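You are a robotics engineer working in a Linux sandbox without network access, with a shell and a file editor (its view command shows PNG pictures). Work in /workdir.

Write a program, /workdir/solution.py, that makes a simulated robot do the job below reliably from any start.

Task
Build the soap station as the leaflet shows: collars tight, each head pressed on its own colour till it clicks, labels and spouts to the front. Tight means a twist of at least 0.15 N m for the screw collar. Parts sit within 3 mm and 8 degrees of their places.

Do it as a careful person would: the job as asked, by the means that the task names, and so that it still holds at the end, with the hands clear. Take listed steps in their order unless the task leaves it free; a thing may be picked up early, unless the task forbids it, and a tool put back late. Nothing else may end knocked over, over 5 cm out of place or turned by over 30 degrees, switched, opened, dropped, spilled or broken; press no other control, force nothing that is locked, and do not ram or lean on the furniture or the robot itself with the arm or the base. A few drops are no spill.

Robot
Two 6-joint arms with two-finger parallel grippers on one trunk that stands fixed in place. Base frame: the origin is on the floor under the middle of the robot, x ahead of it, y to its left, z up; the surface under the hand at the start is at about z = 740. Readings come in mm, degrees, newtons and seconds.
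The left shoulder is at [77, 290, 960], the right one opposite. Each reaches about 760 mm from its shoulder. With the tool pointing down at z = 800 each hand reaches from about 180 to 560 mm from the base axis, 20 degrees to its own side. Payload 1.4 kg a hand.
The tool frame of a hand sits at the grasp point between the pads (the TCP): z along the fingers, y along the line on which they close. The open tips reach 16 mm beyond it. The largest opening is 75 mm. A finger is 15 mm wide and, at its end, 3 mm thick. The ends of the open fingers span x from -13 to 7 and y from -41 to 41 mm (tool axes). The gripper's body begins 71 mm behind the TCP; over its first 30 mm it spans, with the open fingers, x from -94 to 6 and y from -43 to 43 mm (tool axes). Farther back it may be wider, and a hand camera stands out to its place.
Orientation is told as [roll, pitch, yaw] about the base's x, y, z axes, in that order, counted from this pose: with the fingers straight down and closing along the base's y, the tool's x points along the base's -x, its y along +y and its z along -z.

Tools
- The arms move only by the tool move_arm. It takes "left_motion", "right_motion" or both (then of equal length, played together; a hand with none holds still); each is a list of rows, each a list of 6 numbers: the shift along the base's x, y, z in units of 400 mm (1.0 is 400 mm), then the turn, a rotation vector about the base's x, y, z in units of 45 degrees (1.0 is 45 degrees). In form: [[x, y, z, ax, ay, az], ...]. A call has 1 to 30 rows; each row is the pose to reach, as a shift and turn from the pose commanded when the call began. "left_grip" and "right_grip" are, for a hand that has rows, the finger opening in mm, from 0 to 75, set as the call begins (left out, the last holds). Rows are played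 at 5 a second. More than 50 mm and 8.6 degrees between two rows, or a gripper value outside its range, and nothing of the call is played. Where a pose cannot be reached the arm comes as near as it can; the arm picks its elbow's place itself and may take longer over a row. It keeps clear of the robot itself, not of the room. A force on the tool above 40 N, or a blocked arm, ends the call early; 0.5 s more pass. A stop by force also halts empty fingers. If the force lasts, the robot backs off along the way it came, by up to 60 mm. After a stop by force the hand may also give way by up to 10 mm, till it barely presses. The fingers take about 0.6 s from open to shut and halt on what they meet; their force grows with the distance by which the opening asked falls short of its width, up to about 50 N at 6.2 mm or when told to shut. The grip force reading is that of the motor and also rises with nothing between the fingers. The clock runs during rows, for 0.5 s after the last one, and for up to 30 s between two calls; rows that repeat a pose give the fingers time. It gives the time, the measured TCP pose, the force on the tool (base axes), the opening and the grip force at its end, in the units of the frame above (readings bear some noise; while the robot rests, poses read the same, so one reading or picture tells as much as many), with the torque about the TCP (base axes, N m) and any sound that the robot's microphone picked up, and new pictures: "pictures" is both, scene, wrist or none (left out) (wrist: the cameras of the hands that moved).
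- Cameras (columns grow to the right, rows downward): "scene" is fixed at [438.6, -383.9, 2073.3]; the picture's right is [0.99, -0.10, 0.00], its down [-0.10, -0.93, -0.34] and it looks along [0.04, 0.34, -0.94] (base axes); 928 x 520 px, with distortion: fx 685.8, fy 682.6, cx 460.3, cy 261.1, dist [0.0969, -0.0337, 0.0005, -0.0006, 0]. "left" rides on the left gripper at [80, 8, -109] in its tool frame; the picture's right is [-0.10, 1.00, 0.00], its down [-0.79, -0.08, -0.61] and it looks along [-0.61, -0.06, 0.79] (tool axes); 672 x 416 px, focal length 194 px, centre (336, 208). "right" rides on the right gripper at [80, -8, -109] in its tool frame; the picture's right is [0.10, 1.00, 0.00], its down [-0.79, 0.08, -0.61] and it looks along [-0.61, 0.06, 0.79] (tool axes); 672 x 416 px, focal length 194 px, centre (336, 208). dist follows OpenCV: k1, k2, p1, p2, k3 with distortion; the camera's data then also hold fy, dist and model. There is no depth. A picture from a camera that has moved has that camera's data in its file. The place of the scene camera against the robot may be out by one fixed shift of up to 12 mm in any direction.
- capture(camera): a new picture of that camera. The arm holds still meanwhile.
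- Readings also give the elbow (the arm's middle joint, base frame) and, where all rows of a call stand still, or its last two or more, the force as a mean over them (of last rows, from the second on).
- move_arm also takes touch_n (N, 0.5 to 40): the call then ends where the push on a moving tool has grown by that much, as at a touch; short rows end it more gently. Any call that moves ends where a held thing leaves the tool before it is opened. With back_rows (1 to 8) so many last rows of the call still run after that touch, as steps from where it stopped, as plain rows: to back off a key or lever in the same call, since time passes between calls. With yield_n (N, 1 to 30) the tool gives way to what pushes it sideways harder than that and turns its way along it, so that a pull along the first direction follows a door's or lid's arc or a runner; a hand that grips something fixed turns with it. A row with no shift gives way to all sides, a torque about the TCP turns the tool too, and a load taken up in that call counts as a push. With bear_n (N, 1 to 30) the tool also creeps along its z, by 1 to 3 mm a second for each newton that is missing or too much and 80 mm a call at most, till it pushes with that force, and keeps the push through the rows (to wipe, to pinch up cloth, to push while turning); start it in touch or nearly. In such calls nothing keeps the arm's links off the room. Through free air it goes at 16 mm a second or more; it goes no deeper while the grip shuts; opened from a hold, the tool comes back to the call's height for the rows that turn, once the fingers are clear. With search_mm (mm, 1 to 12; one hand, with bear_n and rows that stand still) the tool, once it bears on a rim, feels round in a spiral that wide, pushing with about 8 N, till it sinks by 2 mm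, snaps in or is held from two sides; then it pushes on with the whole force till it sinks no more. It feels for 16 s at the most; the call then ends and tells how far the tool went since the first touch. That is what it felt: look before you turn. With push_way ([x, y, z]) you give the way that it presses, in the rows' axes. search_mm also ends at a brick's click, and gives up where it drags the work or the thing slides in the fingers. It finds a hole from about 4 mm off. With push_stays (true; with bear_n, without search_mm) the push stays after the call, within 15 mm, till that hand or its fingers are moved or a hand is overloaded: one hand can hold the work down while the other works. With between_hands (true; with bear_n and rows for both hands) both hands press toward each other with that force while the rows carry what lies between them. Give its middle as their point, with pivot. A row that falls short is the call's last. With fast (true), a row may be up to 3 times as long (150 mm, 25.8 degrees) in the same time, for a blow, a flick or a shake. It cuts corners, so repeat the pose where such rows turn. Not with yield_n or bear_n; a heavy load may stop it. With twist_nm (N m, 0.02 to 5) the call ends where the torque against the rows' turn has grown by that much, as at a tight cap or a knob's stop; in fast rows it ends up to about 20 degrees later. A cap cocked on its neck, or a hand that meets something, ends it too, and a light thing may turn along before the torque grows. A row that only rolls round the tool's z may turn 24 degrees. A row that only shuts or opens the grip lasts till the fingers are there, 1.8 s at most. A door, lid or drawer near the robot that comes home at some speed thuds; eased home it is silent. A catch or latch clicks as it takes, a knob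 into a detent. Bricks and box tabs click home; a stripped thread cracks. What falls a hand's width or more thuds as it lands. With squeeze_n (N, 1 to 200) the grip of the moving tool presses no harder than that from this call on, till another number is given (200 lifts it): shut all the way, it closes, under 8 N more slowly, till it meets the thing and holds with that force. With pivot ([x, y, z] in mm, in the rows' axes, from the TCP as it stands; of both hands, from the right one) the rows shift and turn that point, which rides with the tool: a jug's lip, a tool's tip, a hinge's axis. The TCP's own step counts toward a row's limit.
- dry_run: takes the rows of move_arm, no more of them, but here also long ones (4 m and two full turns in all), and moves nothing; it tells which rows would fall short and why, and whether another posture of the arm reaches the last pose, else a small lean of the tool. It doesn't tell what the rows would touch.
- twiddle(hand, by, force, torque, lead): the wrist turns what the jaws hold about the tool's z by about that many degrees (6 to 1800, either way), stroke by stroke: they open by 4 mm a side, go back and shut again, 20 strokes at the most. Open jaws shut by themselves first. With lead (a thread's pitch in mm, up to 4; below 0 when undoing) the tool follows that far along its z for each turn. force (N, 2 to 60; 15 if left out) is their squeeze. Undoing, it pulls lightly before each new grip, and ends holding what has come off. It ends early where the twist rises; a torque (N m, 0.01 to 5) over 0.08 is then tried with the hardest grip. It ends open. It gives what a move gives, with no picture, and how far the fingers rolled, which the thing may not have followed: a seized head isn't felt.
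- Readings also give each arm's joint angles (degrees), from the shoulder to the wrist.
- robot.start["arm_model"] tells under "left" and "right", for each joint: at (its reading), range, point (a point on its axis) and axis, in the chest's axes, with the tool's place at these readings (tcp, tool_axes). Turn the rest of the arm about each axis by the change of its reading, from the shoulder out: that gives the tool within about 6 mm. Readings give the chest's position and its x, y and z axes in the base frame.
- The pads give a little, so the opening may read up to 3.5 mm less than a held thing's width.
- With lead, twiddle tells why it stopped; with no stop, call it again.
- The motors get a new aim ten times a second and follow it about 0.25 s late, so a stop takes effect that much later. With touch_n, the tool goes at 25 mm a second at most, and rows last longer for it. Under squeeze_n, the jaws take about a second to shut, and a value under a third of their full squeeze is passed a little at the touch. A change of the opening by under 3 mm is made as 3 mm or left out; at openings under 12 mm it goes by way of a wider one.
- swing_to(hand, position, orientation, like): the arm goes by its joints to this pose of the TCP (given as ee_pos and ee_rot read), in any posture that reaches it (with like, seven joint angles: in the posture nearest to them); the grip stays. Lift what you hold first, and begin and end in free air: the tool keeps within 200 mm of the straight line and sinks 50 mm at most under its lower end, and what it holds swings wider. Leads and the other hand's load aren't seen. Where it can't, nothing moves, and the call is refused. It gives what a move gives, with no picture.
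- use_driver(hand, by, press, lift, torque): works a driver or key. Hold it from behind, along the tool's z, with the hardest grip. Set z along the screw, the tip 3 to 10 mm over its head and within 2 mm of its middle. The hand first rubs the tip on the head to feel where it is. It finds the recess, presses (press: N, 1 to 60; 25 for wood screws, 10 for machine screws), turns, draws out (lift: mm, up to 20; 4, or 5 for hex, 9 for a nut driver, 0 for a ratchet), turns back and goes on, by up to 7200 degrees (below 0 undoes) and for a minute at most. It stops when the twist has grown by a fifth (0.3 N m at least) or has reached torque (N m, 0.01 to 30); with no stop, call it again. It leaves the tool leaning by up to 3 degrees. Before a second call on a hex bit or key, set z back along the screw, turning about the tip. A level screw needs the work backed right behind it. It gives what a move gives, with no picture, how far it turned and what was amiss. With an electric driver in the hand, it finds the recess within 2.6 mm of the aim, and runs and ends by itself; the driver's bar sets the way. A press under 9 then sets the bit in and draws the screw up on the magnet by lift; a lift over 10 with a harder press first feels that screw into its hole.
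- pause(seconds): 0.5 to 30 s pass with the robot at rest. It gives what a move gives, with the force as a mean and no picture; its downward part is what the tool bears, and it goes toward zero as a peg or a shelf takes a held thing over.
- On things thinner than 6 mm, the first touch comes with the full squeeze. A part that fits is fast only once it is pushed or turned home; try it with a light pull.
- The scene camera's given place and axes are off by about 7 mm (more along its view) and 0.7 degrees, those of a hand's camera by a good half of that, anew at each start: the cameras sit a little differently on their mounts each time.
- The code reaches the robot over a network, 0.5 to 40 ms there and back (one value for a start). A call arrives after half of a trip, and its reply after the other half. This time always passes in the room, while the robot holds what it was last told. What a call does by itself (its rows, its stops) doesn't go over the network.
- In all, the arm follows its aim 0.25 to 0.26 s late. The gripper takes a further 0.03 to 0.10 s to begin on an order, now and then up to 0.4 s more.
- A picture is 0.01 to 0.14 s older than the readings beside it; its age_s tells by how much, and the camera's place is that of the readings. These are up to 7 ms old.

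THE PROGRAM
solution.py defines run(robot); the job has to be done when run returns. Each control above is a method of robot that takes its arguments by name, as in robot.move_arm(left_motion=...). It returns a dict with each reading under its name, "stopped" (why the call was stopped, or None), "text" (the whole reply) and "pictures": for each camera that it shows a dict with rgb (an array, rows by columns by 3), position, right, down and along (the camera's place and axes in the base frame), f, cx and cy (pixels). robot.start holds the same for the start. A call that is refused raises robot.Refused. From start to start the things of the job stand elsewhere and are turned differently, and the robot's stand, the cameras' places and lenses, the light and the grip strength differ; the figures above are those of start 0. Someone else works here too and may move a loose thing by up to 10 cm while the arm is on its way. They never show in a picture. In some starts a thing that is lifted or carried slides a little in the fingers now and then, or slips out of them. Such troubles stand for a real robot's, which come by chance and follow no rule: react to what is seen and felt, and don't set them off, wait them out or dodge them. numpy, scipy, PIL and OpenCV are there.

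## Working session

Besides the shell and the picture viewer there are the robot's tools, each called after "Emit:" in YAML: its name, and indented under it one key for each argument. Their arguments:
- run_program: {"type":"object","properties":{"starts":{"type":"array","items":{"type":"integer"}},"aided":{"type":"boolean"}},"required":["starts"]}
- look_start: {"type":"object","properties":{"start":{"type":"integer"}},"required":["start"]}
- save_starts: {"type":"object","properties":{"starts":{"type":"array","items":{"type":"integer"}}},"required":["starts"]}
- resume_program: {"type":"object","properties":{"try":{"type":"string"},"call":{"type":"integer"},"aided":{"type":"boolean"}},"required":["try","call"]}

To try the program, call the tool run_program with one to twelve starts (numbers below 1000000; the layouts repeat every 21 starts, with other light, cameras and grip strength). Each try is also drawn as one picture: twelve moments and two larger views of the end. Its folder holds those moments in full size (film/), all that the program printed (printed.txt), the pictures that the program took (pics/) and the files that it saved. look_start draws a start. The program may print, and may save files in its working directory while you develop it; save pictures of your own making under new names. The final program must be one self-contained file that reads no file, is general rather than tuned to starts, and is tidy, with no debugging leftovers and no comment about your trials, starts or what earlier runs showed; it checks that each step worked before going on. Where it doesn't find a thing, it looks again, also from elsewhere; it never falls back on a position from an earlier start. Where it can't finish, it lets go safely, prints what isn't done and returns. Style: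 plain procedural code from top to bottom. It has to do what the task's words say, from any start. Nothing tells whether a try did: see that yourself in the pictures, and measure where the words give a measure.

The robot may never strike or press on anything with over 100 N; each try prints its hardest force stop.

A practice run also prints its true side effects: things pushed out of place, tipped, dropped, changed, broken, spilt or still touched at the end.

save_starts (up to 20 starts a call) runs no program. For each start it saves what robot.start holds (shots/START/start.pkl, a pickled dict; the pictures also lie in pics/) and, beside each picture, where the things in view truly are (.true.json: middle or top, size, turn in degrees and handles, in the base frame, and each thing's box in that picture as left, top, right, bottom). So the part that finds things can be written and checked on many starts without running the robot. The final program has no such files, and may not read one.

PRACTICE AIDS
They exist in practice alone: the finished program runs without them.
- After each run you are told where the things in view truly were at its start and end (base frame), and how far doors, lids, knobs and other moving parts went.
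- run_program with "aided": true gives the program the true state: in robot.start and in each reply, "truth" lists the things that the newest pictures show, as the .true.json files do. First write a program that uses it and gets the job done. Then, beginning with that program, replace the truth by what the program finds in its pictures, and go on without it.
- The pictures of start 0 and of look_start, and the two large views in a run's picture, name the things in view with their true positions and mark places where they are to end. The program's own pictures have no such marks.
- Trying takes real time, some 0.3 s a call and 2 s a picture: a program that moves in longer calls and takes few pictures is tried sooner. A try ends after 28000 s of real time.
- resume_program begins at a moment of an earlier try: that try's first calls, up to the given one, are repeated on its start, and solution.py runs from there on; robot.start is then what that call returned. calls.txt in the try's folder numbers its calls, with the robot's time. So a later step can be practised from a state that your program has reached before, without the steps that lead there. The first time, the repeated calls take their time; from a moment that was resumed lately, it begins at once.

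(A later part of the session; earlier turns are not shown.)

```bash
cd /workdir && cat src/50_motion.py src/55_survey.py
```

```text
# ---------------------------------------------------------------- keeping clear

def hand_points(hand, opening):
    return np.vstack([PALM_SKINS[hand]] + [FINGER_SKINS[side] + (0, side * opening / 2, 0) for side in (-1, 1)])


def gap_to(points, pose, bulk):
    """The least distance from points to a bulk at this pose; below zero they are inside."""
    local = moved(inverse(pose), points)
    least = np.inf
    for x, y, length, width, radius, bottom, top in bulk:
        u, v = np.abs(local[:, 0] - x) - length + radius, np.abs(local[:, 1] - y) - width + radius
        level = np.hypot(np.maximum(u, 0), np.maximum(v, 0)) + np.minimum(np.maximum(u, v), 0) - radius
        height = np.maximum(bottom - local[:, 2], local[:, 2] - top)
        outside = np.hypot(np.maximum(level, 0), np.maximum(height, 0))
        least = min(least, (outside + np.minimum(np.maximum(level, height), 0)).min())
    return least


def clearance(points, without=()):
    """The least distance from points in the room to the things; 40 at the most."""
    low, high, least = points.min(0), points.max(0), 40.0
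    for name, thing in THINGS.items():
        if name not in without and thing['hand'] is None and thing['pose'] is not None:
            place = thing['pose'][:3, 3]
            if math.hypot(*np.maximum(np.maximum(low - place, place - high), 0)) < thing['size'] + least:
                least = min(least, gap_to(points, thing['pose'], BULK[thing['kind']]))
    return least


def as_polar(hand, T):
    """A tool pose as azimuth and distance from the shoulder, height, yaw from the azimuth, lean and the closing line's slope."""
    x, y = T[:2, 3] - shoulder(hand)[:2, 3]
    azimuth = math.degrees(math.atan2(y, x))
    return np.array([azimuth, math.hypot(x, y), T[2, 3], wrapped(yaw_of(T) - azimuth),
                     math.degrees(math.atan2(-T[2, 0], -T[2, 2])), math.degrees(math.asin(np.clip(T[2, 1], -1, 1)))])


def from_polar(hand, polar):
    azimuth, distance, z, yaw, lean, slope = polar
    x, y = moved(shoulder(hand) @ turn('z', azimuth), (distance, 0, 0))[:2]
    return shift(x, y, z) @ turn('z', azimuth + yaw) @ turn('x', slope) @ aim((0, 0, 0), 0, lean)


def polar_line(hand, a, b):
    """Poses from a to b, both polar, about 20 mm or 4 degrees apart."""
    change = b - a
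    length = np.linalg.norm([math.radians(change[0]) * max(a[1], b[1]), change[1], change[2]])
    count = max(1, math.ceil(max(length / 20, np.abs([change[0] + change[3], *change[4:]]).sum() / 4)))
    return [from_polar(hand, a + change * (i + 1) / count) for i in range(count)]


def route(hand, start, goal, opening, load=None, level=False):
    """Poses that lead from start to goal within reach and clear of everything, or None.

    The load is points on what the hand holds; with level, it is not tipped on the way.
    Where it can, the way leads high, above anything that may have been put on the table unseen,
    and well inside the arm's range.
    """
    points = hand_points(hand, opening) if load is None else np.vstack([hand_points(hand, opening), load])

    def room(T):
        """The clearance at a pose, and the height above the table."""
        there = moved(T, points)
        return min(clearance(there), there[:, 2].min() - TABLE), there[:, 2].min() - TABLE

    def passable(T, high):
        """Near either end, less is asked: no more than there is at that end."""
        wanted = np.min([(2 + 6 * high, 18, 130 * high)]
                        + [np.add(there, (0.04 * high * max(0, apart(T, end) - 40) - 1, 0.15 * max(0, apart(T, end) - 20) - 1.5,
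                                          max(0, math.dist(T[:2, 3], end[:2, 3]) - 15) - 2)) for end, *there in ends], axis=0)
        return leeway(hand, T) > wanted[0] and np.greater(room(T), wanted[1:]).all()

    def free(p, q, high=False):
        poses = polar_line(hand, p, q)
        return all(passable(T, high) for T in poses[::-4] + poses)

    def over(high):
        """A way up, across and down again."""
        for height, distance in itertools.product(np.arange(min(a[2], b[2]), 1060, 30), (800, 600, 530, 450)):
            way = [a] + [np.r_[end[0], min(end[1], distance), max(end[2], height), end[3:]] for end in (a, b)] + [b]
            if all(free(way[i], way[i + 1], high) for i in (1, 0, 2)):
                return way
        return None

    def grow(tree, target):
        """Add a branch towards the target to a list of (polar pose, way to it)."""
        node, way = min(tree, key=lambda item: np.linalg.norm((item[0] - target) * weights))
        share = min(1.0, 120 / (np.linalg.norm((target - node) * weights) + 1e-6))
        new = node + (target - node) * share
        if free(node, new):
            tree.append((new, way + [new]))
            return share == 1 or grow(tree, target)
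        return False

    def roundabout():
        """A way found by growing trees from both ends until they meet."""
        low = np.r_[min(a[0], b[0]) - 35, 200, 800, -140, np.minimum(a, b)[4:] - (0 if level else 20, 0)]
        top = np.r_[max(a[0], b[0]) + 35, 680, 1090, 140, np.maximum(a, b)[4:] + (0 if level else 25, 0)]
        trees, chance = ([(a, [a])], [(b, [b])]), np.random.default_rng(0)
        for attempt in range(700):
            this, other = trees[attempt % 2], trees[1 - attempt % 2]
            size = len(this)
            target = chance.uniform(low, top)
            if attempt % 3 == 0:
                target = this[0][0] + (target - this[0][0]) * chance.random(6) / 2
            grow(this, np.minimum(target, (np.inf,) * 4 + (95, np.inf)))
            if len(this) > size and grow(other, this[-1][0]):
                return trees[0][-1][1] + trees[1][-1][1][-2::-1]
        return None

    ends = [(end, leeway(hand, end), *room(end)) for end in (start, goal)]
    a, b, weights = as_polar(hand, start), as_polar(hand, goal), np.array([7, 1, 1, 2, 3.5, 3.5])
    high_way = [a, b] if free(a, b, True) else over(True)
    way = high_way or over(False) or roundabout()
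    if way is None:
        return None
    poses, at = [], 0
    while at < len(way) - 1:
        to = next(i for i in range(len(way) - 1, at, -1) if i == at + 1 or free(way[at], way[i], bool(high_way)))
        poses, at = poses + polar_line(hand, way[at], way[to]), to
    return poses


# ---------------------------------------------------------------- moving

PARKING = (30, 260, 1000, 0, 0)
WRIST_STIFFNESS = 240.0   # N mm for each degree


def as_row(start, T):
    return np.r_[(T[:3, 3] - start[:3, 3]) / 400, untwist(T @ inverse(start))[:3] / 45]


def command_for(hand, T):
    """The pose to command so that the tool truly comes to this one."""
    command = shoulder(hand) @ forward(hand, joints_for(hand, T)[0])
    trim = ARMS[hand]['trim']
    return shift(*command[:3, 3]) @ twist(trim) @ shift(*-command[:3, 3]) @ command


def play(hand, poses, grip=None, rest=0, **options):
    """Move the tool through these poses, then rest for some rows."""
    commands = [command_for(hand, T) for T in poses]
    if grip is not None:
        options[hand + '_grip'], ARMS[hand]['shut'] = float(grip), grip == 0
    return send(hand, commands + (commands[-1:] or [ARMS[hand]['command']]) * rest, **options)


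def in_steps(commands):
    """The poses after the first, with more between them where a step is too long for one row."""
    steps = []
    for before, command in zip(commands, commands[1:]):
        row = as_row(before, command)
        count = max(1, math.ceil(max(np.linalg.norm(row[:3]) * 400 / 45, np.linalg.norm(row[3:]) * 45 / 8.2)))
        steps += [shift(*(before[:3, 3] + row[:3] * 400 * share)) @ twist(np.r_[row[3:] * 45 * share, 0, 0, 0])
                  @ shift(*-before[:3, 3]) @ before for share in np.arange(1, count + 1) / count]
    return steps


def dropped(hand):
    """Note that a hand no longer holds its thing, and give the trouble to raise."""
    thing = THINGS[ARMS[hand]['held']]
    thing.update(hand=None, base=None, seat=None, pose=None, last=tool(hand) @ inverse(ARMS[hand]['grasp']))
    ARMS[hand].update(held=None, grasp=None)
    return Trouble(f"the {thing['name']} slipped out of the fingers")


def send(hand, commands, may_stop=False, **options):
    """Give the arm rows for these commanded poses. Gives why it stopped, if it may, or None."""
    arm = ARMS[hand]
    while commands:
        commands = in_steps([arm['command']] + commands)
        rows = [as_row(arm['command'], command) for command in commands[:30]]
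        rows = list(itertools.takewhile(lambda row: np.linalg.norm(row[3:]) < 3.7, rows))
        try:
            reply = JOB['reply'] = JOB['robot'].move_arm(**{hand + '_motion': [row.tolist() for row in rows]}, **options)
        except JOB['robot'].Refused as refusal:
            raise Trouble(f'a move of the {hand} hand was refused: {refusal}') from None
        arm['command'], commands = commands[len(rows) - 1], commands[len(rows):]
        if reply['stopped'] or 'out of reach' in reply['text']:
            arm['command'], arm['trim'] = read_pose(hand), np.zeros(6)
        if arm['held'] and 'left the tool' in str(reply['stopped']):
            raise dropped(hand)
        if reply['stopped'] and not may_stop:
            raise Trouble(f"the {hand} hand was stopped: {reply['stopped']}")
        if reply['stopped']:
            return reply['stopped']
    return None


def meets_body(hand, poses):
    """Ask the robot whether its own body is in the way of these poses, which lead on from where the tool is."""
    some = poses[::-math.ceil(len(poses) / 30)][::-1]
    rows = [as_row(ARMS[hand]['command'], command_for(hand, T)).tolist() for T in some]
    try:
        return "robot's body" in JOB['robot'].dry_run(**{hand + '_motion': rows})['text']
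    except JOB['robot'].Refused:
        return False


def glide(hand, T, speed=12.0, **options):
    """Move straight to a pose, gently at both ends, at about this many mm a row."""
    arm = ARMS[hand]
    start = true_pose(hand, backward(hand, inverse(shoulder(hand)) @ arm['command'])[0], arm['errors'])
    start = shift(*start[:3, 3]) @ inverse(twist(arm['trim'])) @ shift(*-start[:3, 3]) @ start
    change = untwist(inverse(start) @ T)
    bend = np.abs(joints_for(hand, T)[0] - joints_for(hand, start)[0]).max()
    count = 3 + int(max(np.linalg.norm(change[3:]), 3 * np.linalg.norm(change[:3]), 2.5 * bend) / speed)
    return play(hand, [start @ twist(change * (1 - math.cos(math.pi * (i + 1) / count)) / 2) for i in range(count)], **options)


def shortfall(hand, T):
    """The turn and shift, in the room's axes, that the tool lacks to this pose."""
    row = as_row(tool(hand), T)
    return np.r_[row[3:] * 45, row[:3] * 400]


def nudge(hand, T, **options):
    """A short, gentle move."""
    before = ARMS[hand]['command']
    change = untwist(inverse(before) @ command_for(hand, T))
    return send(hand, [before @ twist(change * share) for share in (0.15, 0.5, 0.85, 1)], **options)


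def steer(hand, T):
    """Make up for what the soft joints fall short of this pose, in the moves to come."""
    limit = np.repeat((3.0, 12.0), 3)
    ARMS[hand]['trim'] = np.clip(ARMS[hand]['trim'] + shortfall(hand, T) * (0.3, 0.3, 0.3, 0.5, 0.5, 0.3), -limit, limit)


def braced(hand, T, push):
    """The pose to aim at so that the soft wrist gives way to this one when the tool pushes down."""
    q = joints_for(hand, T)[0]
    levers = np.array([(forward(hand, q + step) - forward(hand, q))[2, 3] for step in np.eye(6)[3:]]) / math.radians(1)
    return true_pose(hand, q - np.r_[0, 0, 0, push * levers / WRIST_STIFFNESS], ARMS[hand]['errors'])


def descend(hand, T, start=12):
    """Come down to this pose in short, even steps, steering on the way, so that friction keeps its direction."""
    glide(hand, raised(T, start + 3), 8)
    nudge(hand, raised(T, start))
    for height in range(start, 0, -3):
        steer(hand, raised(T, height))
        nudge(hand, raised(T, height - 3))


def load_points(hand):
    """Points on what the hand holds, in the tool's axes."""
    arm = ARMS[hand]
    return moved(inverse(arm['grasp']), THINGS[arm['held']]['skin']) if arm['held'] else None


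def post(hand, azimuth, distance, z, yaw, lean):
    """A pose given for the left hand, or its mirror image for the right one."""
    return from_polar(hand, (azimuth * SIDE[hand], distance, z, yaw * SIDE[hand], lean, 0))


def paced(hand, poses):
    """Cut a line of close poses into legs, with a pose for each row: no joint turns fast, and each leg's ends are gentle."""
    joints = np.array([joints_for(hand, T)[0] for T in poses])
    due = np.r_[0, np.cumsum(np.maximum(np.abs(np.diff(joints, axis=0)).max(1) / 8, 0.5))]
    legs = math.ceil(due[-1] / 18)
    rows = np.arange(int(due[-1] / legs) + 4)
    gone = np.cumsum(np.minimum(1, np.minimum((rows + 1) / 2, (len(rows) - rows) / 5)))
    along = interp1d(due / due[-1], joints, axis=0)
    return [[true_pose(hand, q, ARMS[hand]['errors']) for q in along((leg + gone / gone[-1]) / legs)] for leg in range(legs)]


def travel(hand, goal, grip=None, alone=True):
    """Go to a pose round whatever is in the way, with the other hand parked."""
    if alone:
        park('left' if hand == 'right' else 'right')
    arm = ARMS[hand]
    opening = max(JOB['reply'][hand + '_opening'], grip or 0)
    level = bool(arm['held']) and THINGS[arm['held']]['kind'] in ('bottle', 'bar')
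    poses = route(hand, tool(hand), goal, opening, load_points(hand), level)
    if poses is None:
        raise Trouble(f'the {hand} hand has no free way')
    arm['trim'] = np.zeros(6)
    stopped = any(play(hand, leg, grip, may_stop=True) for leg in paced(hand, [tool(hand)] + poses))
    if apart(tool(hand), goal) > (15 if stopped else 30):
        raise Trouble(f'the {hand} hand does not get to its place')


def park(hand):
    if apart(tool(hand), post(hand, *PARKING)) > 40:
        travel(hand, post(hand, *PARKING), alone=False)


def look(hand):
    """A view from a hand's camera, once the arm has stopped swinging."""
    for _ in range(5):
        before, JOB['reply'] = read_pose(hand), JOB['robot'].pause(seconds=0.5)
        if apart(before, read_pose(hand)) < 1.2:
            break
    return make_view(hand, JOB['robot'].capture(camera=hand)['pictures'][hand])


def in_sight(hand, T, point):
    """Whether a point is within the camera's picture with the tool at this pose."""
    view = make_view(hand, JOB['robot'].start['pictures'][hand])
    return in_picture(view, moved(inverse(T @ ARMS[hand]['mount']), point))


def begin(robot):
    JOB.update(robot=robot, reply=robot.start)
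    THINGS.clear()
    add_thing('stand', 'stand', np.eye(4))
    for hand in SIDE:
        picture = robot.start['pictures'][hand]
        eye = shift(*picture['position'])
        eye[:3, :3] = Rotation.from_matrix(np.array([picture['right'], picture['down'], picture['along']]).T).as_matrix()
        ARMS[hand] = dict(mount=inverse(read_pose(hand)) @ eye, command=read_pose(hand), trim=np.zeros(6),
                          held=None, grasp=None, shut=False)
        set_errors(hand, np.zeros(18))
# ---------------------------------------------------------------- looking round

# Where each hand takes its first pictures: azimuth, distance, height, yaw and lean.
SURVEY = ((-35, 300, 970, 0, 10), (-25, 380, 980, 0, 40), (-30, 380, 950, 40, 0), (-35, 410, 950, -50, 8),
          (0, 330, 960, -70, 15), (25, 380, 970, -90, 10), (10, 360, 990, 0, 35), (-10, 380, 970, 95, 10), PARKING)


def views_from(places):
    """A view from each of these (hand, tool pose) that there is a way to."""
    for hand, T in places:
        try:
            travel(hand, T, 75)
        except Trouble:
            continue
        yield look(hand)


def survey_views():
    return list(views_from((hand, post(hand, *place)) for hand in SIDE for place in SURVEY))


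def vantages(point, hands):
    """(hand, tool pose, camera's place) for the views that can be had of a point."""
    options = []
    for hand, yaw, lean, aside in itertools.product(hands, range(0, 360, 20), (0, -20, 20, 40, 55), (0, -150, 150)):
        T = aim(point, yaw, lean) @ shift(-20, aside, -170 + abs(aside) / 2)
        T = raised(T, max(0, TABLE + 165 - T[2, 3]))
        if leeway(hand, T) > 8 and clearance(moved(T, hand_points(hand, 75))) > 25:
            options.append((hand, T, (T @ ARMS[hand]['mount'])[:3, 3]))
    return options


def views_of(point, hands=tuple(SIDE), count=5, side=None):
    """New views of a point, each from as far as can be from those before; with a side, only from that direction."""
    options, eyes = vantages(point, hands), []
    if side is not None:
        options = [item for item in options if (item[2] - point) @ side > 0.45 * math.dist(item[2], point) + 20]
    for _ in range(min(count, len(options))):
        hand, T, eye = options.pop(int(np.argmax([
            min((math.dist(eye, other) for other in eyes), default=0) - apart(T, tool(hand)) / 4 for hand, T, eye in options])))
        eyes.append(eye)
        yield from views_from([(hand, T)])


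def good_fits(views, guesses, **options):
    """(view, fit of the holder) for those of one hand's views in which the holder fits well."""
    fits = [(view, fit_thing(view, THINGS['holder'], on_table(guess, 3, 1), guess, **options))
            for view, guess in zip(views, guesses)]
    usual = np.percentile([result['share'] for _, result in fits], 80)
    return [(view, result) for view, result in fits if result['share'] > max(0.3, 0.72 * usual) and result['length'] > 40]


def gauge(views):
    """Find the holder, and by it the errors of both arms. Tells whether that worked."""
    def own(hand):
        return [view for view in views if view['hand'] == hand]

    def sightings(hand):
        return good_fits(own(hand), itertools.repeat(holder['pose']), slide=9, sway=(1, 4))

    holder = add_thing('holder', 'holder')
    seen = {hand: [(candidates(holder, [view], shift(), 1, reach=450) or [(0, shift())])[0] for view in own(hand)]
            for hand in SIDE}
    best, first = max(seen['left'] + seen['right'], key=lambda item: item[0])[1], []
    for hand in SIDE:
        guesses = [turned_like(pose, best) if apart(pose, best) < 70 else best for _, pose in seen[hand]]
        first.append(good_fits(own(hand), guesses, slide=18, sway=(3, 10)))
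    if min(map(len, first)) < 2:
        return False
    holder['pose'] = best
    calibrate_arms(first[0] + first[1])
    find_leaflet(views)
    for hand in SIDE:
        views.extend(views_of(raised(holder['pose'], 40)[:3, 3], [hand], 8 - len(sightings(hand))))
    calibrate_arms(sightings('left') + sightings('right'))
    set_pose(holder, holder['pose'])
    return True


def find_leaflet(views):
    """The leaflet is only something to keep clear of."""
    THINGS.pop('leaflet', None)
    leaflet = add_thing('leaflet', 'leaflet')
    for score, pose in candidates(leaflet, views, shift(), 1):
        if score > 0.45:
            set_pose(leaflet, pose)
    if leaflet['pose'] is None:
        del THINGS['leaflet']


def make_sure_of_front(thing, views):
    """Tell the front from these views and, while it is in doubt, from views of the two likeliest sides."""
    find_front(thing, views)
    sides = [-(thing['pose'] @ turn('z', k * SYMMETRY[thing['kind']]))[:3, 1] for k in np.argsort(-thing['votes'])[:2]]
    middle = moved(thing['pose'], (0, 0, 45))
    more = itertools.chain(*(views_of(middle, count=2, side=side) for side in sides))
    while front_in_doubt(thing) and (view := next(more, None)):
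        find_front(thing, [view])
    if thing['kind'] == 'holder' and front_in_doubt(thing):
        raise Stuck("the front of the holder can't be told")


def search(thing, views):
    """Look for a thing, in these views and in more, round where it last was and then all over the table."""
    if thing['last'] is not None:
        views += views_of((*thing['last'][:2, 3], TABLE + 20), count=3)
        find(thing, views, 9, centre=thing['last'][:2, 3], reach=250)
    if thing['pose'] is None:
        find(thing, views, 9)
    if thing['pose'] is None:
        for place in ((750, 300), (750, -100), (500, -500), (250, -200), (250, 200), (500, 550)):
            views += views_of((*place, TABLE), count=2)
        if not find(thing, views, 9):
            raise Stuck(f"the {thing['name']} is nowhere to be seen")
    if thing['kind'] in ('holder', 'bottle'):
        make_sure_of_front(thing, views)


def on_the_table():
    """The things of the job that are neither held nor set on another one."""
    return [thing for thing in THINGS.values()
            if thing['kind'] in ('holder', 'block', *RESTS) and thing['base'] is None and thing['hand'] is None]


def look_round():
    """Make sure that everything on the table is where it is taken to be, and look for what is not."""
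    views = survey_views()
    for thing in on_the_table():
        best = [] if thing['pose'] is None else clearest(views, thing, thing['pose'], 2)
        if best and all(is_gone(view, thing) for view in best):
            set_pose(thing, None)
    for thing in on_the_table():
        if thing['pose'] is None:
            search(thing, list(views))


def survey():
    """Find everything that the job needs."""
    views = survey_views()
    for hand in SIDE:
        calibrate_mount(hand, [view for view in views if view['hand'] == hand])
    if not gauge(views):
        for place in ((350, 200), (350, -200), (550, 0)):
            for hand in SIDE:
                views += views_of((*place, TABLE), [hand], 2)
        if not gauge(views):
            raise Stuck('the holder is nowhere to be seen')
    find_leaflet(views)
    block = add_thing('block', 'block')
    for number in (1, 2, 3):
        set_seat(add_thing(f'insert {number}', 'insert'), block, shift(60 * (number - 2), 0, 100.5))
    loose = ([block, add_thing('bar', 'bar')]
             + [add_thing(f'{colour} {kind}', kind, None, colour) for kind in ('bottle', 'head') for colour in COLOURS]
             + [add_thing(f'collar {number}', 'collar') for number in (1, 2, 3)])
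    for thing in loose:
        find(thing, views)
    for thing in [THINGS['holder']] + loose:
        if thing['pose'] is None:
            search(thing, survey_views())
        elif thing['kind'] in ('holder', 'bottle'):
            make_sure_of_front(thing, views)
    JOB['places'] = [thing['pose'][:2, 3] for thing in loose] + [
        (THINGS['holder']['pose'][:2, 3] + JOB['robot'].start[hand + '_ee_pos'][:2]) / 2 for hand in SIDE]
```

```bash
cd /workdir && cat src/30_fit.py; cat tmp/pl.py; cat tmp/d6.py; cat tmp/fl.py
```

```text
# ---------------------------------------------------------------- laying shapes on pictures

# Brightness, red less green, and yellow less blue, all relative to the table top.
PAINTS = dict(table=(1, 0, 0), steel=(0.85, 0.04, -0.2), post=(0.9, 0.03, -0.13), black=(0.15, 0, -0.03),
              purple=(0.38, 0.28, -0.18), orange=(0.58, 0.43, 0.56), teal=(0.45, -0.43, -0.33), wood=(0.6, 0.2, 0.3),
              white=(0.95, 0, -0.15), label=(1, 0, -0.1), paper=(1, 0, -0.12), hand=(0.15, 0, 0), hole=(0.1, 0, 0),
              chrome=(0.8, 0, -0.1), mirror=(0.7, 0, -0.1), bore=(0.15, 0, 0))
CHANGEABLE = ('post', 'white', 'chrome', 'mirror', 'bore')   # may look lighter or darker than their surroundings
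TONE_WEIGHTS = np.array([1, 2, 2.0])


def project(view, points):
    """Pixels for points in the camera's axes."""
    return points[..., :2] / np.maximum(points[..., 2:], 1e-3) * view['f'] + view['centre']


def rays(view, pixels):
    return np.c_[(pixels - view['centre']) / view['f'], np.ones(len(pixels))]


def sample(image, pixels):
    pixels = pixels.astype(np.float32)
    return cv2.remap(image, pixels[..., 0], pixels[..., 1], cv2.INTER_LINEAR, borderMode=cv2.BORDER_REPLICATE)


def tones_of(rgb):
    """The picture in the tones of PAINTS. The table is the bright, yellowish bulk of its upper half."""
    some = rgb[2:len(rgb) // 2, 2::4].reshape(-1, 3).astype(np.float32)
    some = some[some.sum(1) >= np.median(some.sum(1))]
    yellow = (some[:, 0] + some[:, 1]) / 2 / (some[:, 2] + 1)
    low, high = np.percentile(yellow, (40, 85))
    c = rgb / np.maximum(np.median(some[(yellow >= low) & (yellow <= high)], axis=0), 1)
    return np.dstack([c.mean(2), c[..., 0] - c[..., 1], (c[..., 0] + c[..., 1]) / 2 - c[..., 2]]).astype(np.float32)


def make_view(hand, picture):
    """A picture with the readings and the holding that go with it."""
    return dict(hand=hand, tones=tones_of(picture['rgb']), f=picture['f'],
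                centre=np.array([picture['cx'], picture['cy']]) - 0.5, joints=read_joints(hand),
                opening=JOB['reply'][hand + '_opening'], held=ARMS[hand]['held'], grasp=ARMS[hand]['grasp'])


def camera(view):
    arm = ARMS[view['hand']]
    return true_pose(view['hand'], view['joints'], arm['errors']) @ arm['mount']


def hand_pieces(view):
    """The solids of the hand, each with its pose in the camera's axes."""
    T = inverse(ARMS[view['hand']]['mount'])
    return [(T, piece) for piece in PALM] + [(T @ shift(y=side * view['opening'] / 2), piece)
                                             for side in (-1, 1) for piece in FINGER_MASKS[side]]


def surroundings(view, without=()):
    """The solids of the hand and of the known things, each with its pose in the camera's axes."""
    pieces, from_room = hand_pieces(view), inverse(camera(view))
    for name, thing in THINGS.items():
        if name in without:
            continue
        if name == view['held']:
            T = inverse(view['grasp'] @ ARMS[view['hand']]['mount'])
        elif thing['hand'] is None and thing['pose'] is not None:
            T = from_room @ thing['pose']
        else:
            continue
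        pieces += [(T, piece) for piece in thing['shape']]
    return pieces


def cast(directions, pieces):
    """For each ray: the depth and the number of the first piece that it meets, or -1."""
    depth, hit = np.full(len(directions), np.inf), np.full(len(directions), -1)
    units = directions / np.linalg.norm(directions, axis=1, keepdims=True)
    for number, (T, piece) in enumerate(pieces):
        middle = moved(T, piece['middle'])
        near = np.flatnonzero(middle @ middle - (units @ middle) ** 2 < piece['radius'] ** 2)
        if len(near):
            normals = piece['planes'][:, :3] @ T[:3, :3].T
            slope = directions[near] @ normals.T + 1e-12
            at = (normals @ T[:3, 3] - piece['planes'][:, 3]) / slope
            enter, leave = np.where(slope < 0, at, 0).max(1), np.where(slope > 0, at, np.inf).min(1)
            first = (enter < leave) & (enter > 0) & (enter < depth[near])
            for x, radius in piece['holes']:
                ends = [moved(inverse(T), directions[near] * np.minimum(t, 1e4)[:, None]) for t in (enter, leave)]
                first &= np.maximum(*(np.hypot(end[:, 0] - x, end[:, 1]) for end in ends)) > radius
            depth[near[first]], hit[near[first]] = enter[first], number
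    return depth, hit


def across(view, points, tangents):
    """Pixels of points on edges, the edges' normals in the picture, and pixels per mm along them."""
    pixels = project(view, points)
    along = (project(view, points + 0.1 * tangents) - pixels) * 10
    scale = np.linalg.norm(along, axis=1) + 1e-9
    return pixels, np.c_[along[:, 1], -along[:, 0]] / scale[:, None], scale


def in_picture(view, points, border=4):
    pixels = project(view, points)
    height, width = view['tones'].shape[:2]
    return (points[..., 2] > 15) & (np.abs(pixels - (width / 2, height / 2)) < (width / 2 - border, height / 2 - border)).all(-1)


def outline(view, own, others):
    """Points on the visible outlines of the own pieces, with the paints on both sides."""
    found = []
    for number, (T, piece) in enumerate(own):
        sight = inverse(T)[:3, 3] - piece['points']
        rim = ((sight * piece['first']).sum(1) > 0) != ((sight * piece['second']).sum(1) > 0)
        found.append(np.c_[moved(T, piece['points'][rim]), piece['tangents'][rim] @ T[:3, :3].T,
                           (piece['first'] + piece['second'])[rim] @ T[:3, :3].T, piece['lengths'][rim],
                           np.full(rim.sum(), number)])
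    found = np.vstack(found)
    found = found[in_picture(view, found[:, :3])]
    points, outward, numbers = found[:, :3], found[:, 6:9], found[:, 10].astype(int)
    pixels, normals, scale = across(view, points, found[:, 3:6])
    normals *= np.sign(((project(view, points + 0.1 * outward) - pixels) * normals).sum(1))[:, None]
    pieces = own + others
    depth, hit = cast(rays(view, np.vstack([pixels + k * normals for k in (0, -0.7, 0.7, 2)])), pieces)
    paints = np.array([piece['paint'] for _, piece in pieces] + ['table'])
    _, inner, outer, beyond = paints[hit.reshape(4, -1)]
    clear = ((depth[:len(points)] > points[:, 2] - 0.5) & (inner == paints[numbers]) & (outer != inner)
             & (beyond == outer) & (outer != 'hand'))
    edges = dict(points=points, pixels=pixels, normals=normals, inner=inner, outer=outer,
                 weights=np.minimum(found[:, 9] * scale / 3, 1))
    return {key: value[clear] for key, value in edges.items()}


def steps(edges, change):
    """How well changes of tone, several for each edge point, match the paints there; 1 is a fair match."""
    due = np.array([np.subtract(PAINTS[b], PAINTS[a]) for a, b in zip(edges['inner'], edges['outer'])]) * TONE_WEIGHTS
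    size = np.linalg.norm(due, axis=1, keepdims=True) + 1e-6
    signed = np.einsum('nsc,nc->ns', change, due / size * TONE_WEIGHTS) / (0.22 * size + 0.03)
    either = np.isin(edges['inner'], CHANGEABLE) & ~np.isin(edges['outer'], ('black', 'hole'))
    return np.where(either[:, None], np.linalg.norm(change * (1, 1.5, 1.5), axis=2) / 0.11, signed)


def crossings(view, edges, reach):
    """Where along each edge point's normal the picture has a matching edge, and how clearly."""
    offsets = np.arange(-reach - 1.5, reach + 1.6, 0.5)
    normals = edges['normals']
    line = edges['pixels'][:, None] + offsets[None, :, None] * normals[:, None]
    beside = np.c_[-normals[:, 1], normals[:, 0]][:, None]
    tones = sum(sample(view['tones'], line + k * beside) for k in (-1, 0, 1)) / 3
    match = steps(edges, tones[:, 4:] - tones[:, :-4])
    before, here, after = match[:, :-2], match[:, 1:-1], match[:, 2:]
    peak = (here > before) & (here >= after) & (here > 0)
    at = offsets[3:-3] + np.where(peak, 0.25 * (after - before) / np.where(peak, 2 * here - before - after, 1), 0)
    return at, np.where(peak, 1 - 1 / (1 + np.abs(here) ** 3), 0)


def best_slide(view, edges, reach):
    """The shift of the whole outline, in pixels, at which it matches the picture best."""
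    smooth = cv2.GaussianBlur(view['tones'], (0, 0), 1.0)
    slides = np.mgrid[-reach:reach + 0.1:1.5, -reach:reach + 0.1:1.5].reshape(2, -1).T
    outer, inner = (sample(smooth, (edges['pixels'] + k * edges['normals'])[:, None] + slides) for k in (1.5, -1.5))
    return slides[(edges['weights'] @ np.clip(steps(edges, outer - inner), -0.5, 2)).argmax()]


def fit(view, guess, trace, prior, reach=6, slide=0):
    """Adjust a pose in the camera's axes until the outline that trace gives for it lies on the picture's edges.

    Gives the pose, the information on it, the doubt that is left, the share of the outline that was
    found, and its length. A seventh unknown takes up how much blur and sharpening widen the outline.
    """
    T, stiffness, change = guess, np.linalg.inv(block_diag(prior, 0.25 ** 2)), np.zeros(7)
    stages = [(reach, (reach / 1.5, reach / 2, reach / 3, reach / 4)), (4, (2, 1.5, 1.2, 1)), (2, (1, 0.8, 0.7, 0.6))]
    for span, widths in ([(slide, ())] if slide else []) + stages:
        edges = trace(T)
        weights, normals = edges['weights'], edges['normals']
        if weights.sum() < 5:
            return dict(pose=guess, information=np.zeros((6, 6)), doubt=prior, share=0.0, length=0.0)
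        local = moved(inverse(T), edges['points'])
        slopes = np.stack([((project(view, moved(T @ twist(d), local)) - edges['pixels']) * normals).sum(1) * 100
                           for d in np.eye(6) * 0.01] + [np.ones(len(local))], 1)
        pull, change[:6] = stiffness[:, :6] @ untwist(inverse(guess) @ T), 0
        if widths:
            at, clearness = crossings(view, edges, span)
        else:
            weighted = slopes.T * weights / 4
            change = np.linalg.solve(weighted @ slopes + stiffness, weighted @ normals @ best_slide(view, edges, span) - pull)
        for width in np.repeat(widths, 2):
            votes = clearness * np.exp(-0.5 * ((at - (slopes @ change)[:, None]) / width) ** 2)
            total = votes.sum(1)
            weighted = slopes.T * (weights * total / (total + 0.1)) / (2 * width ** 2)
            change = np.linalg.solve(weighted @ slopes + stiffness, weighted @ ((votes * at).sum(1) / (total + 1e-9)) - pull)
        T = T @ twist(change[:6])
    doubt = np.linalg.inv(weighted @ slopes + stiffness)[:6, :6]
    return dict(pose=T, information=np.linalg.inv(doubt) - stiffness[:6, :6], doubt=doubt, length=float(weights.sum()),
                share=float(weights @ np.minimum(total, 1) / weights.sum()))


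def fit_things(view, members, guess, doubt, slide=0, sway=(0.15, 0.4)):
    """Fit a rigid group of (thing, pose in the group) in the room; sway is the doubt about the camera's pose."""
    eye = camera(view)
    guess = inverse(eye) @ guess
    others = surroundings(view, [thing['name'] for thing, _ in members])

    def trace(T):
        return outline(view, [(T @ place, piece) for thing, place in members for piece in thing['shape']], others)

    prior = doubt + spread(np.repeat(sway, 3), inverse(guess))
    result = fit(view, guess, trace, prior, slide=slide)
    if members[0][0]['kind'] == 'head' and 0 < result['share'] < 0.65:   # a spout is too narrow to draw the fit to itself
        turned = [fit(view, result['pose'] @ turn('z', yaw), trace, prior) for yaw in range(-36, 37, 8)]
        best = max(turned, key=lambda other: other['share'] * other['length'])
        result = best if best['share'] > result['share'] + 0.1 else result
    return dict(result, in_camera=result['pose'], pose=eye @ result['pose'])


def fit_thing(view, thing, doubt, guess=None, **options):
    return fit_things(view, [(thing, np.eye(4))], thing['pose'] if guess is None else guess, doubt, **options)


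# ---------------------------------------------------------------- calibration

def finger_edges(view, T):
    """Points on the outlines of the fingers, for a pose of the tool in the camera's axes."""
    s, points, tangents = SIDE[view['hand']], [], []
    for side, chain in FINGER_OUTLINES.items():
        chain = (np.array(chain) + (0, side * view['opening'] / 2, 0)) * (1, s, 1)
        for a, b in zip(chain, chain[1:]):
            length = np.linalg.norm(b - a)
            count = max(1, int(length / 3))
            points += [a + (b - a) * (i + 0.5) / count for i in range(count)]
            tangents += [(b - a) / length * s] * count
    points = moved(T, points)
    pixels, normals, _ = across(view, points, np.array(tangents) @ T[:3, :3].T)
    return dict(points=points, pixels=pixels, normals=normals, weights=np.ones(len(points)),
                inner=np.full(len(points), 'hand'), outer=np.full(len(points), 'table'))


def calibrate_mount(hand, views):
    """Find how the camera sits on the hand. The fingers stand out in the mean of several pictures."""
    view = dict(views[-1], tones=np.mean([v['tones'] for v in views], axis=0))
    mount = ARMS[hand]['mount']
    result = fit(view, inverse(mount), lambda T: finger_edges(view, T), spread((0.4, 0.4, 0.4, 3, 3, 5), mount), 20)
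    if result['share'] < 0.5:
        raise Trouble(f'the {hand} camera does not show its fingers')
    ARMS[hand]['mount'] = inverse(result['pose'])


ERROR_SIZES = np.array([1, 1, 1, 3, 3, 3, 0.7, 0.7, 0.7, 25, 25, 8, 0.2, 0.2, 0.2, 2, 2, 3])
MID_RANGE = np.array([0, 35, 75, 65, 90, 0.0])   # in this posture the fingertips are within a few mm of their reading


def calibrate_arms(sightings):
    """Find the arms' errors and the holder's pose from (view, fit of the holder) pairs."""
    start = THINGS['holder']['pose']
    scatter = spread((0.1, 0.1, 0.1, 0.4, 0.4, 0.4))
    roots = [np.linalg.cholesky(np.linalg.inv(np.linalg.inv(result['information'] + np.eye(6) * 1e-3) + scatter)).T
             for _, result in sightings]

    def unpack(x):
        return dict(left=x[:18], right=x[18:36]), start @ twist((0, 0, x[36], x[37], x[38], 0))

    def misfit(x):
        errors, holder = unpack(x)
        terms = [x[:36] / np.tile(ERROR_SIZES, 2), x[36:] / 100]
        terms += [(true_pose(hand, MID_RANGE, errors[hand]) - shoulder(hand) @ forward(hand, MID_RANGE))[:3, 3] / 3
                  for hand in SIDE]
        for (view, result), root in zip(sightings, roots):
            eye = true_pose(view['hand'], view['joints'], errors[view['hand']]) @ ARMS[view['hand']]['mount']
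            terms.append(root @ untwist(inverse(eye @ result['in_camera']) @ holder))
        return np.concatenate(terms)

    first = np.r_[ARMS['left']['errors'], ARMS['right']['errors'], 0, 0, 0]
    errors, THINGS['holder']['pose'] = unpack(least_squares(misfit, first, loss='soft_l1', f_scale=2, ftol=1e-4).x)
    for hand in SIDE:
        set_errors(hand, errors[hand])
exec(open('/workdir/tmp/sv.py').read())
def setup(s):
    st=pickle.load(open(f'/workdir/shots/{s}/start.pkl','rb'));begin(types.SimpleNamespace(start=st))
    ts=[]
    for t in lay.things(s)+(lay.things(s+21) if s+21<40 else [])+[t for r in RUNS if int(r.split('start')[1])%21==s for t in load(r,False)[0][3]['truth']]:
        if not any(u['name']==t['name'] and np.linalg.norm(np.subtract(u['centre'],t['centre']))<8 for u in ts): ts.append(t)
    from_truth(ts);globals()['meets_body']=lambda h,p:False
    for t in THINGS.values(): t['votes']=np.array([9.,0,0,0])
    P=[THINGS[f'insert {i}']['pose'] for i in (1,2,3) if f'insert {i}' in THINGS]
    if 'block' not in THINGS:
        d=max((a[:2,3]-b[:2,3] for a in P for b in P),key=np.linalg.norm);add_thing('block','block',shift(*np.mean([p[:2,3] for p in P],0),740)@turn('z',math.degrees(math.atan2(d[1],d[0]))))
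    add_thing('rest','rest',upright(THINGS['bar']['pose'],TABLE));JOB['places']=[t['pose'][:2,3] for t in THINGS.values() if t['kind']!='stand']+[(THINGS['holder']['pose'][:2,3]+st[h+'_ee_pos'][:2])/2 for h in SIDE]
    L={0:(776,190,-52),2:(792,52,-80),3:(756,-124,-84),5:(776,92,-88),7:(772,40,-96),9:(724,-48,-88),14:(784,228,-100),16:(696,-272,-92),17:(784,172,-84),18:(706,212,-44),19:(680,276,-40)}
    if s in L: add_thing('leaflet','leaflet',shift(*L[s][:2],740)@turn('z',L[s][2]))
if __name__=='__main__':
  for s in (range(int(sys.argv[1]),21,2) if len(sys.argv)<3 else map(int,sys.argv[2:])):
    setup(s)
    for h in SIDE: set_errors(h,np.array(dict(p=[0,0,1.4,5.5,0,0,0,-1,0,30,0,-5,0,0,0,0,0,-4],m=[0,0,-1.1,-3.3,0,0,0,0,0,-17,0,-5,0,0,0,0,0,-4],z=[0]*18)[os.environ.get('E','z')],float))
    H=THINGS['holder'];t0=time.time();out=''
    order=sorted(range(3),key=lambda i:-np.linalg.norm(moved(H['pose'],((i-1)*PITCH,0,0))[:2]))
    steps=[(COLOURS[i]+' bottle',i) for i in order]+[('bar',1)]+[(f'{k} {n+1}',i) for k in('insert','collar') for n,i in enumerate(order)]+[(COLOURS[i]+' head',i) for i in order]
    for name,i in steps:
        if name not in THINGS: out+=' ?';continue
        th=THINGS[name];seat=shift((i-1)*PITCH,0,SEATS[th['kind']])
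        for k in range(3):
            p=plan_carry(th,H['pose']@seat)
            if p is None: out+=f' {name}:NONE';break
            a=as_polar(p["hand"],p["goal"]@p["grip"]["held"])
            out+=f" {th['kind'][:2]}{p['hand'][0].upper()}{'*RELAY' if p.get('relay') else ''}{'n' if p['grip']['width']==24 else ''}:{p['cost']:.0f}/{a[4]:.0f}"+(f"t{a[5]:.0f}" if abs(a[5])>1 else "")+(f"s{p[chr(103)+chr(114)+chr(105)+chr(112)][chr(115)+chr(107)+chr(101)+chr(119)]}" if p["grip"]["skew"] else "")
            if not p.get('relay'): seat=inverse(H['pose'])@p['goal'];break
            set_pose(th,p['goal'])
        set_seat(th,H,seat)
    print(s,out,round(time.time()-t0),'s',flush=True)
exec(open('/workdir/dev/off.py').read())
import glob
def state(run,n):
    f=[x for x in sorted(glob.glob(f'{run}/state_*.pkl')) if int(x[-8:-4])<=n][-1]
    A,T,R,P=pickle.load(open(f,'rb'));ARMS.update(A);THINGS.clear();THINGS.update(T);JOB['places']=P
if __name__=='__main__':
  run='runs/027_start81';C=load(run);ims=[];VERBOSE[0]=False
  for n in (79,149):
    state(run,n-1);v=view_at(C,n,'left');th=THINGS['bar']
    for sl,sw in ((9,(.3,1.5)),(21,(1,4))):
        r=fit_things(v,group(th),th['pose'],on_table(th['pose'],4,4),slide=sl,sway=sw);print(n,r['share'],r['length'],untwist(inverse(th['pose'])@r['pose']))
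        ims.append(drawn(v,[(pieces_of(th,r['in_camera']),surroundings(v,['bar'])),(pieces_of(th,inverse(camera(v))@th['pose']),surroundings(v,['bar']))],(0,0,672,300),1.15))
  montage(ims,2,'tmp/m.png')
exec(open('/workdir/tmp/d6.py').read().split('if __name__')[0]);VERBOSE[0]=False;fit_things=_fit_things
run='runs/048_start234';C=load(run);state(run,999);fresh()
views=[view_at(C,n,kw['camera']) for n,name,kw,r in C if 142<n<199 and name=='capture'];print(len(views))
for n in('orange head','teal head'): THINGS[n]['pose']=THINGS[n]['last']=None
add_thing('purple head','head',None,'purple');[add_thing(f'collar {k}','collar') for k in(1,2,3)]
def show(thing):
    for k,rest in enumerate(RESTS[thing['kind']]):
        o=[]
        for score,g in candidates(thing,views,rest,4 if thing['kind']=='collar' else 1):
            p,s=refined(clearest(views,thing,g,3),thing,g,on_table(g,6,12));o.append(f'{p[:2,3].round()} {score:.2f} {s:.2f}')
        print('  ',k,*o)
for n in('orange head','teal head','purple head','collar 1','collar 2','collar 3'):
    t=THINGS[n];print(n)
    if n not in('collar 2','collar 3'): show(t)
    t0=time.time();print('   ->',find(t,views,9),t['pose'] is not None and (t['pose'][:3,3],slant(t['pose'])),round(time.time()-t0,1))
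pickle.dump((ARMS,THINGS,{},JOB['places']),open('tmp/flipped.pkl','wb'))
```

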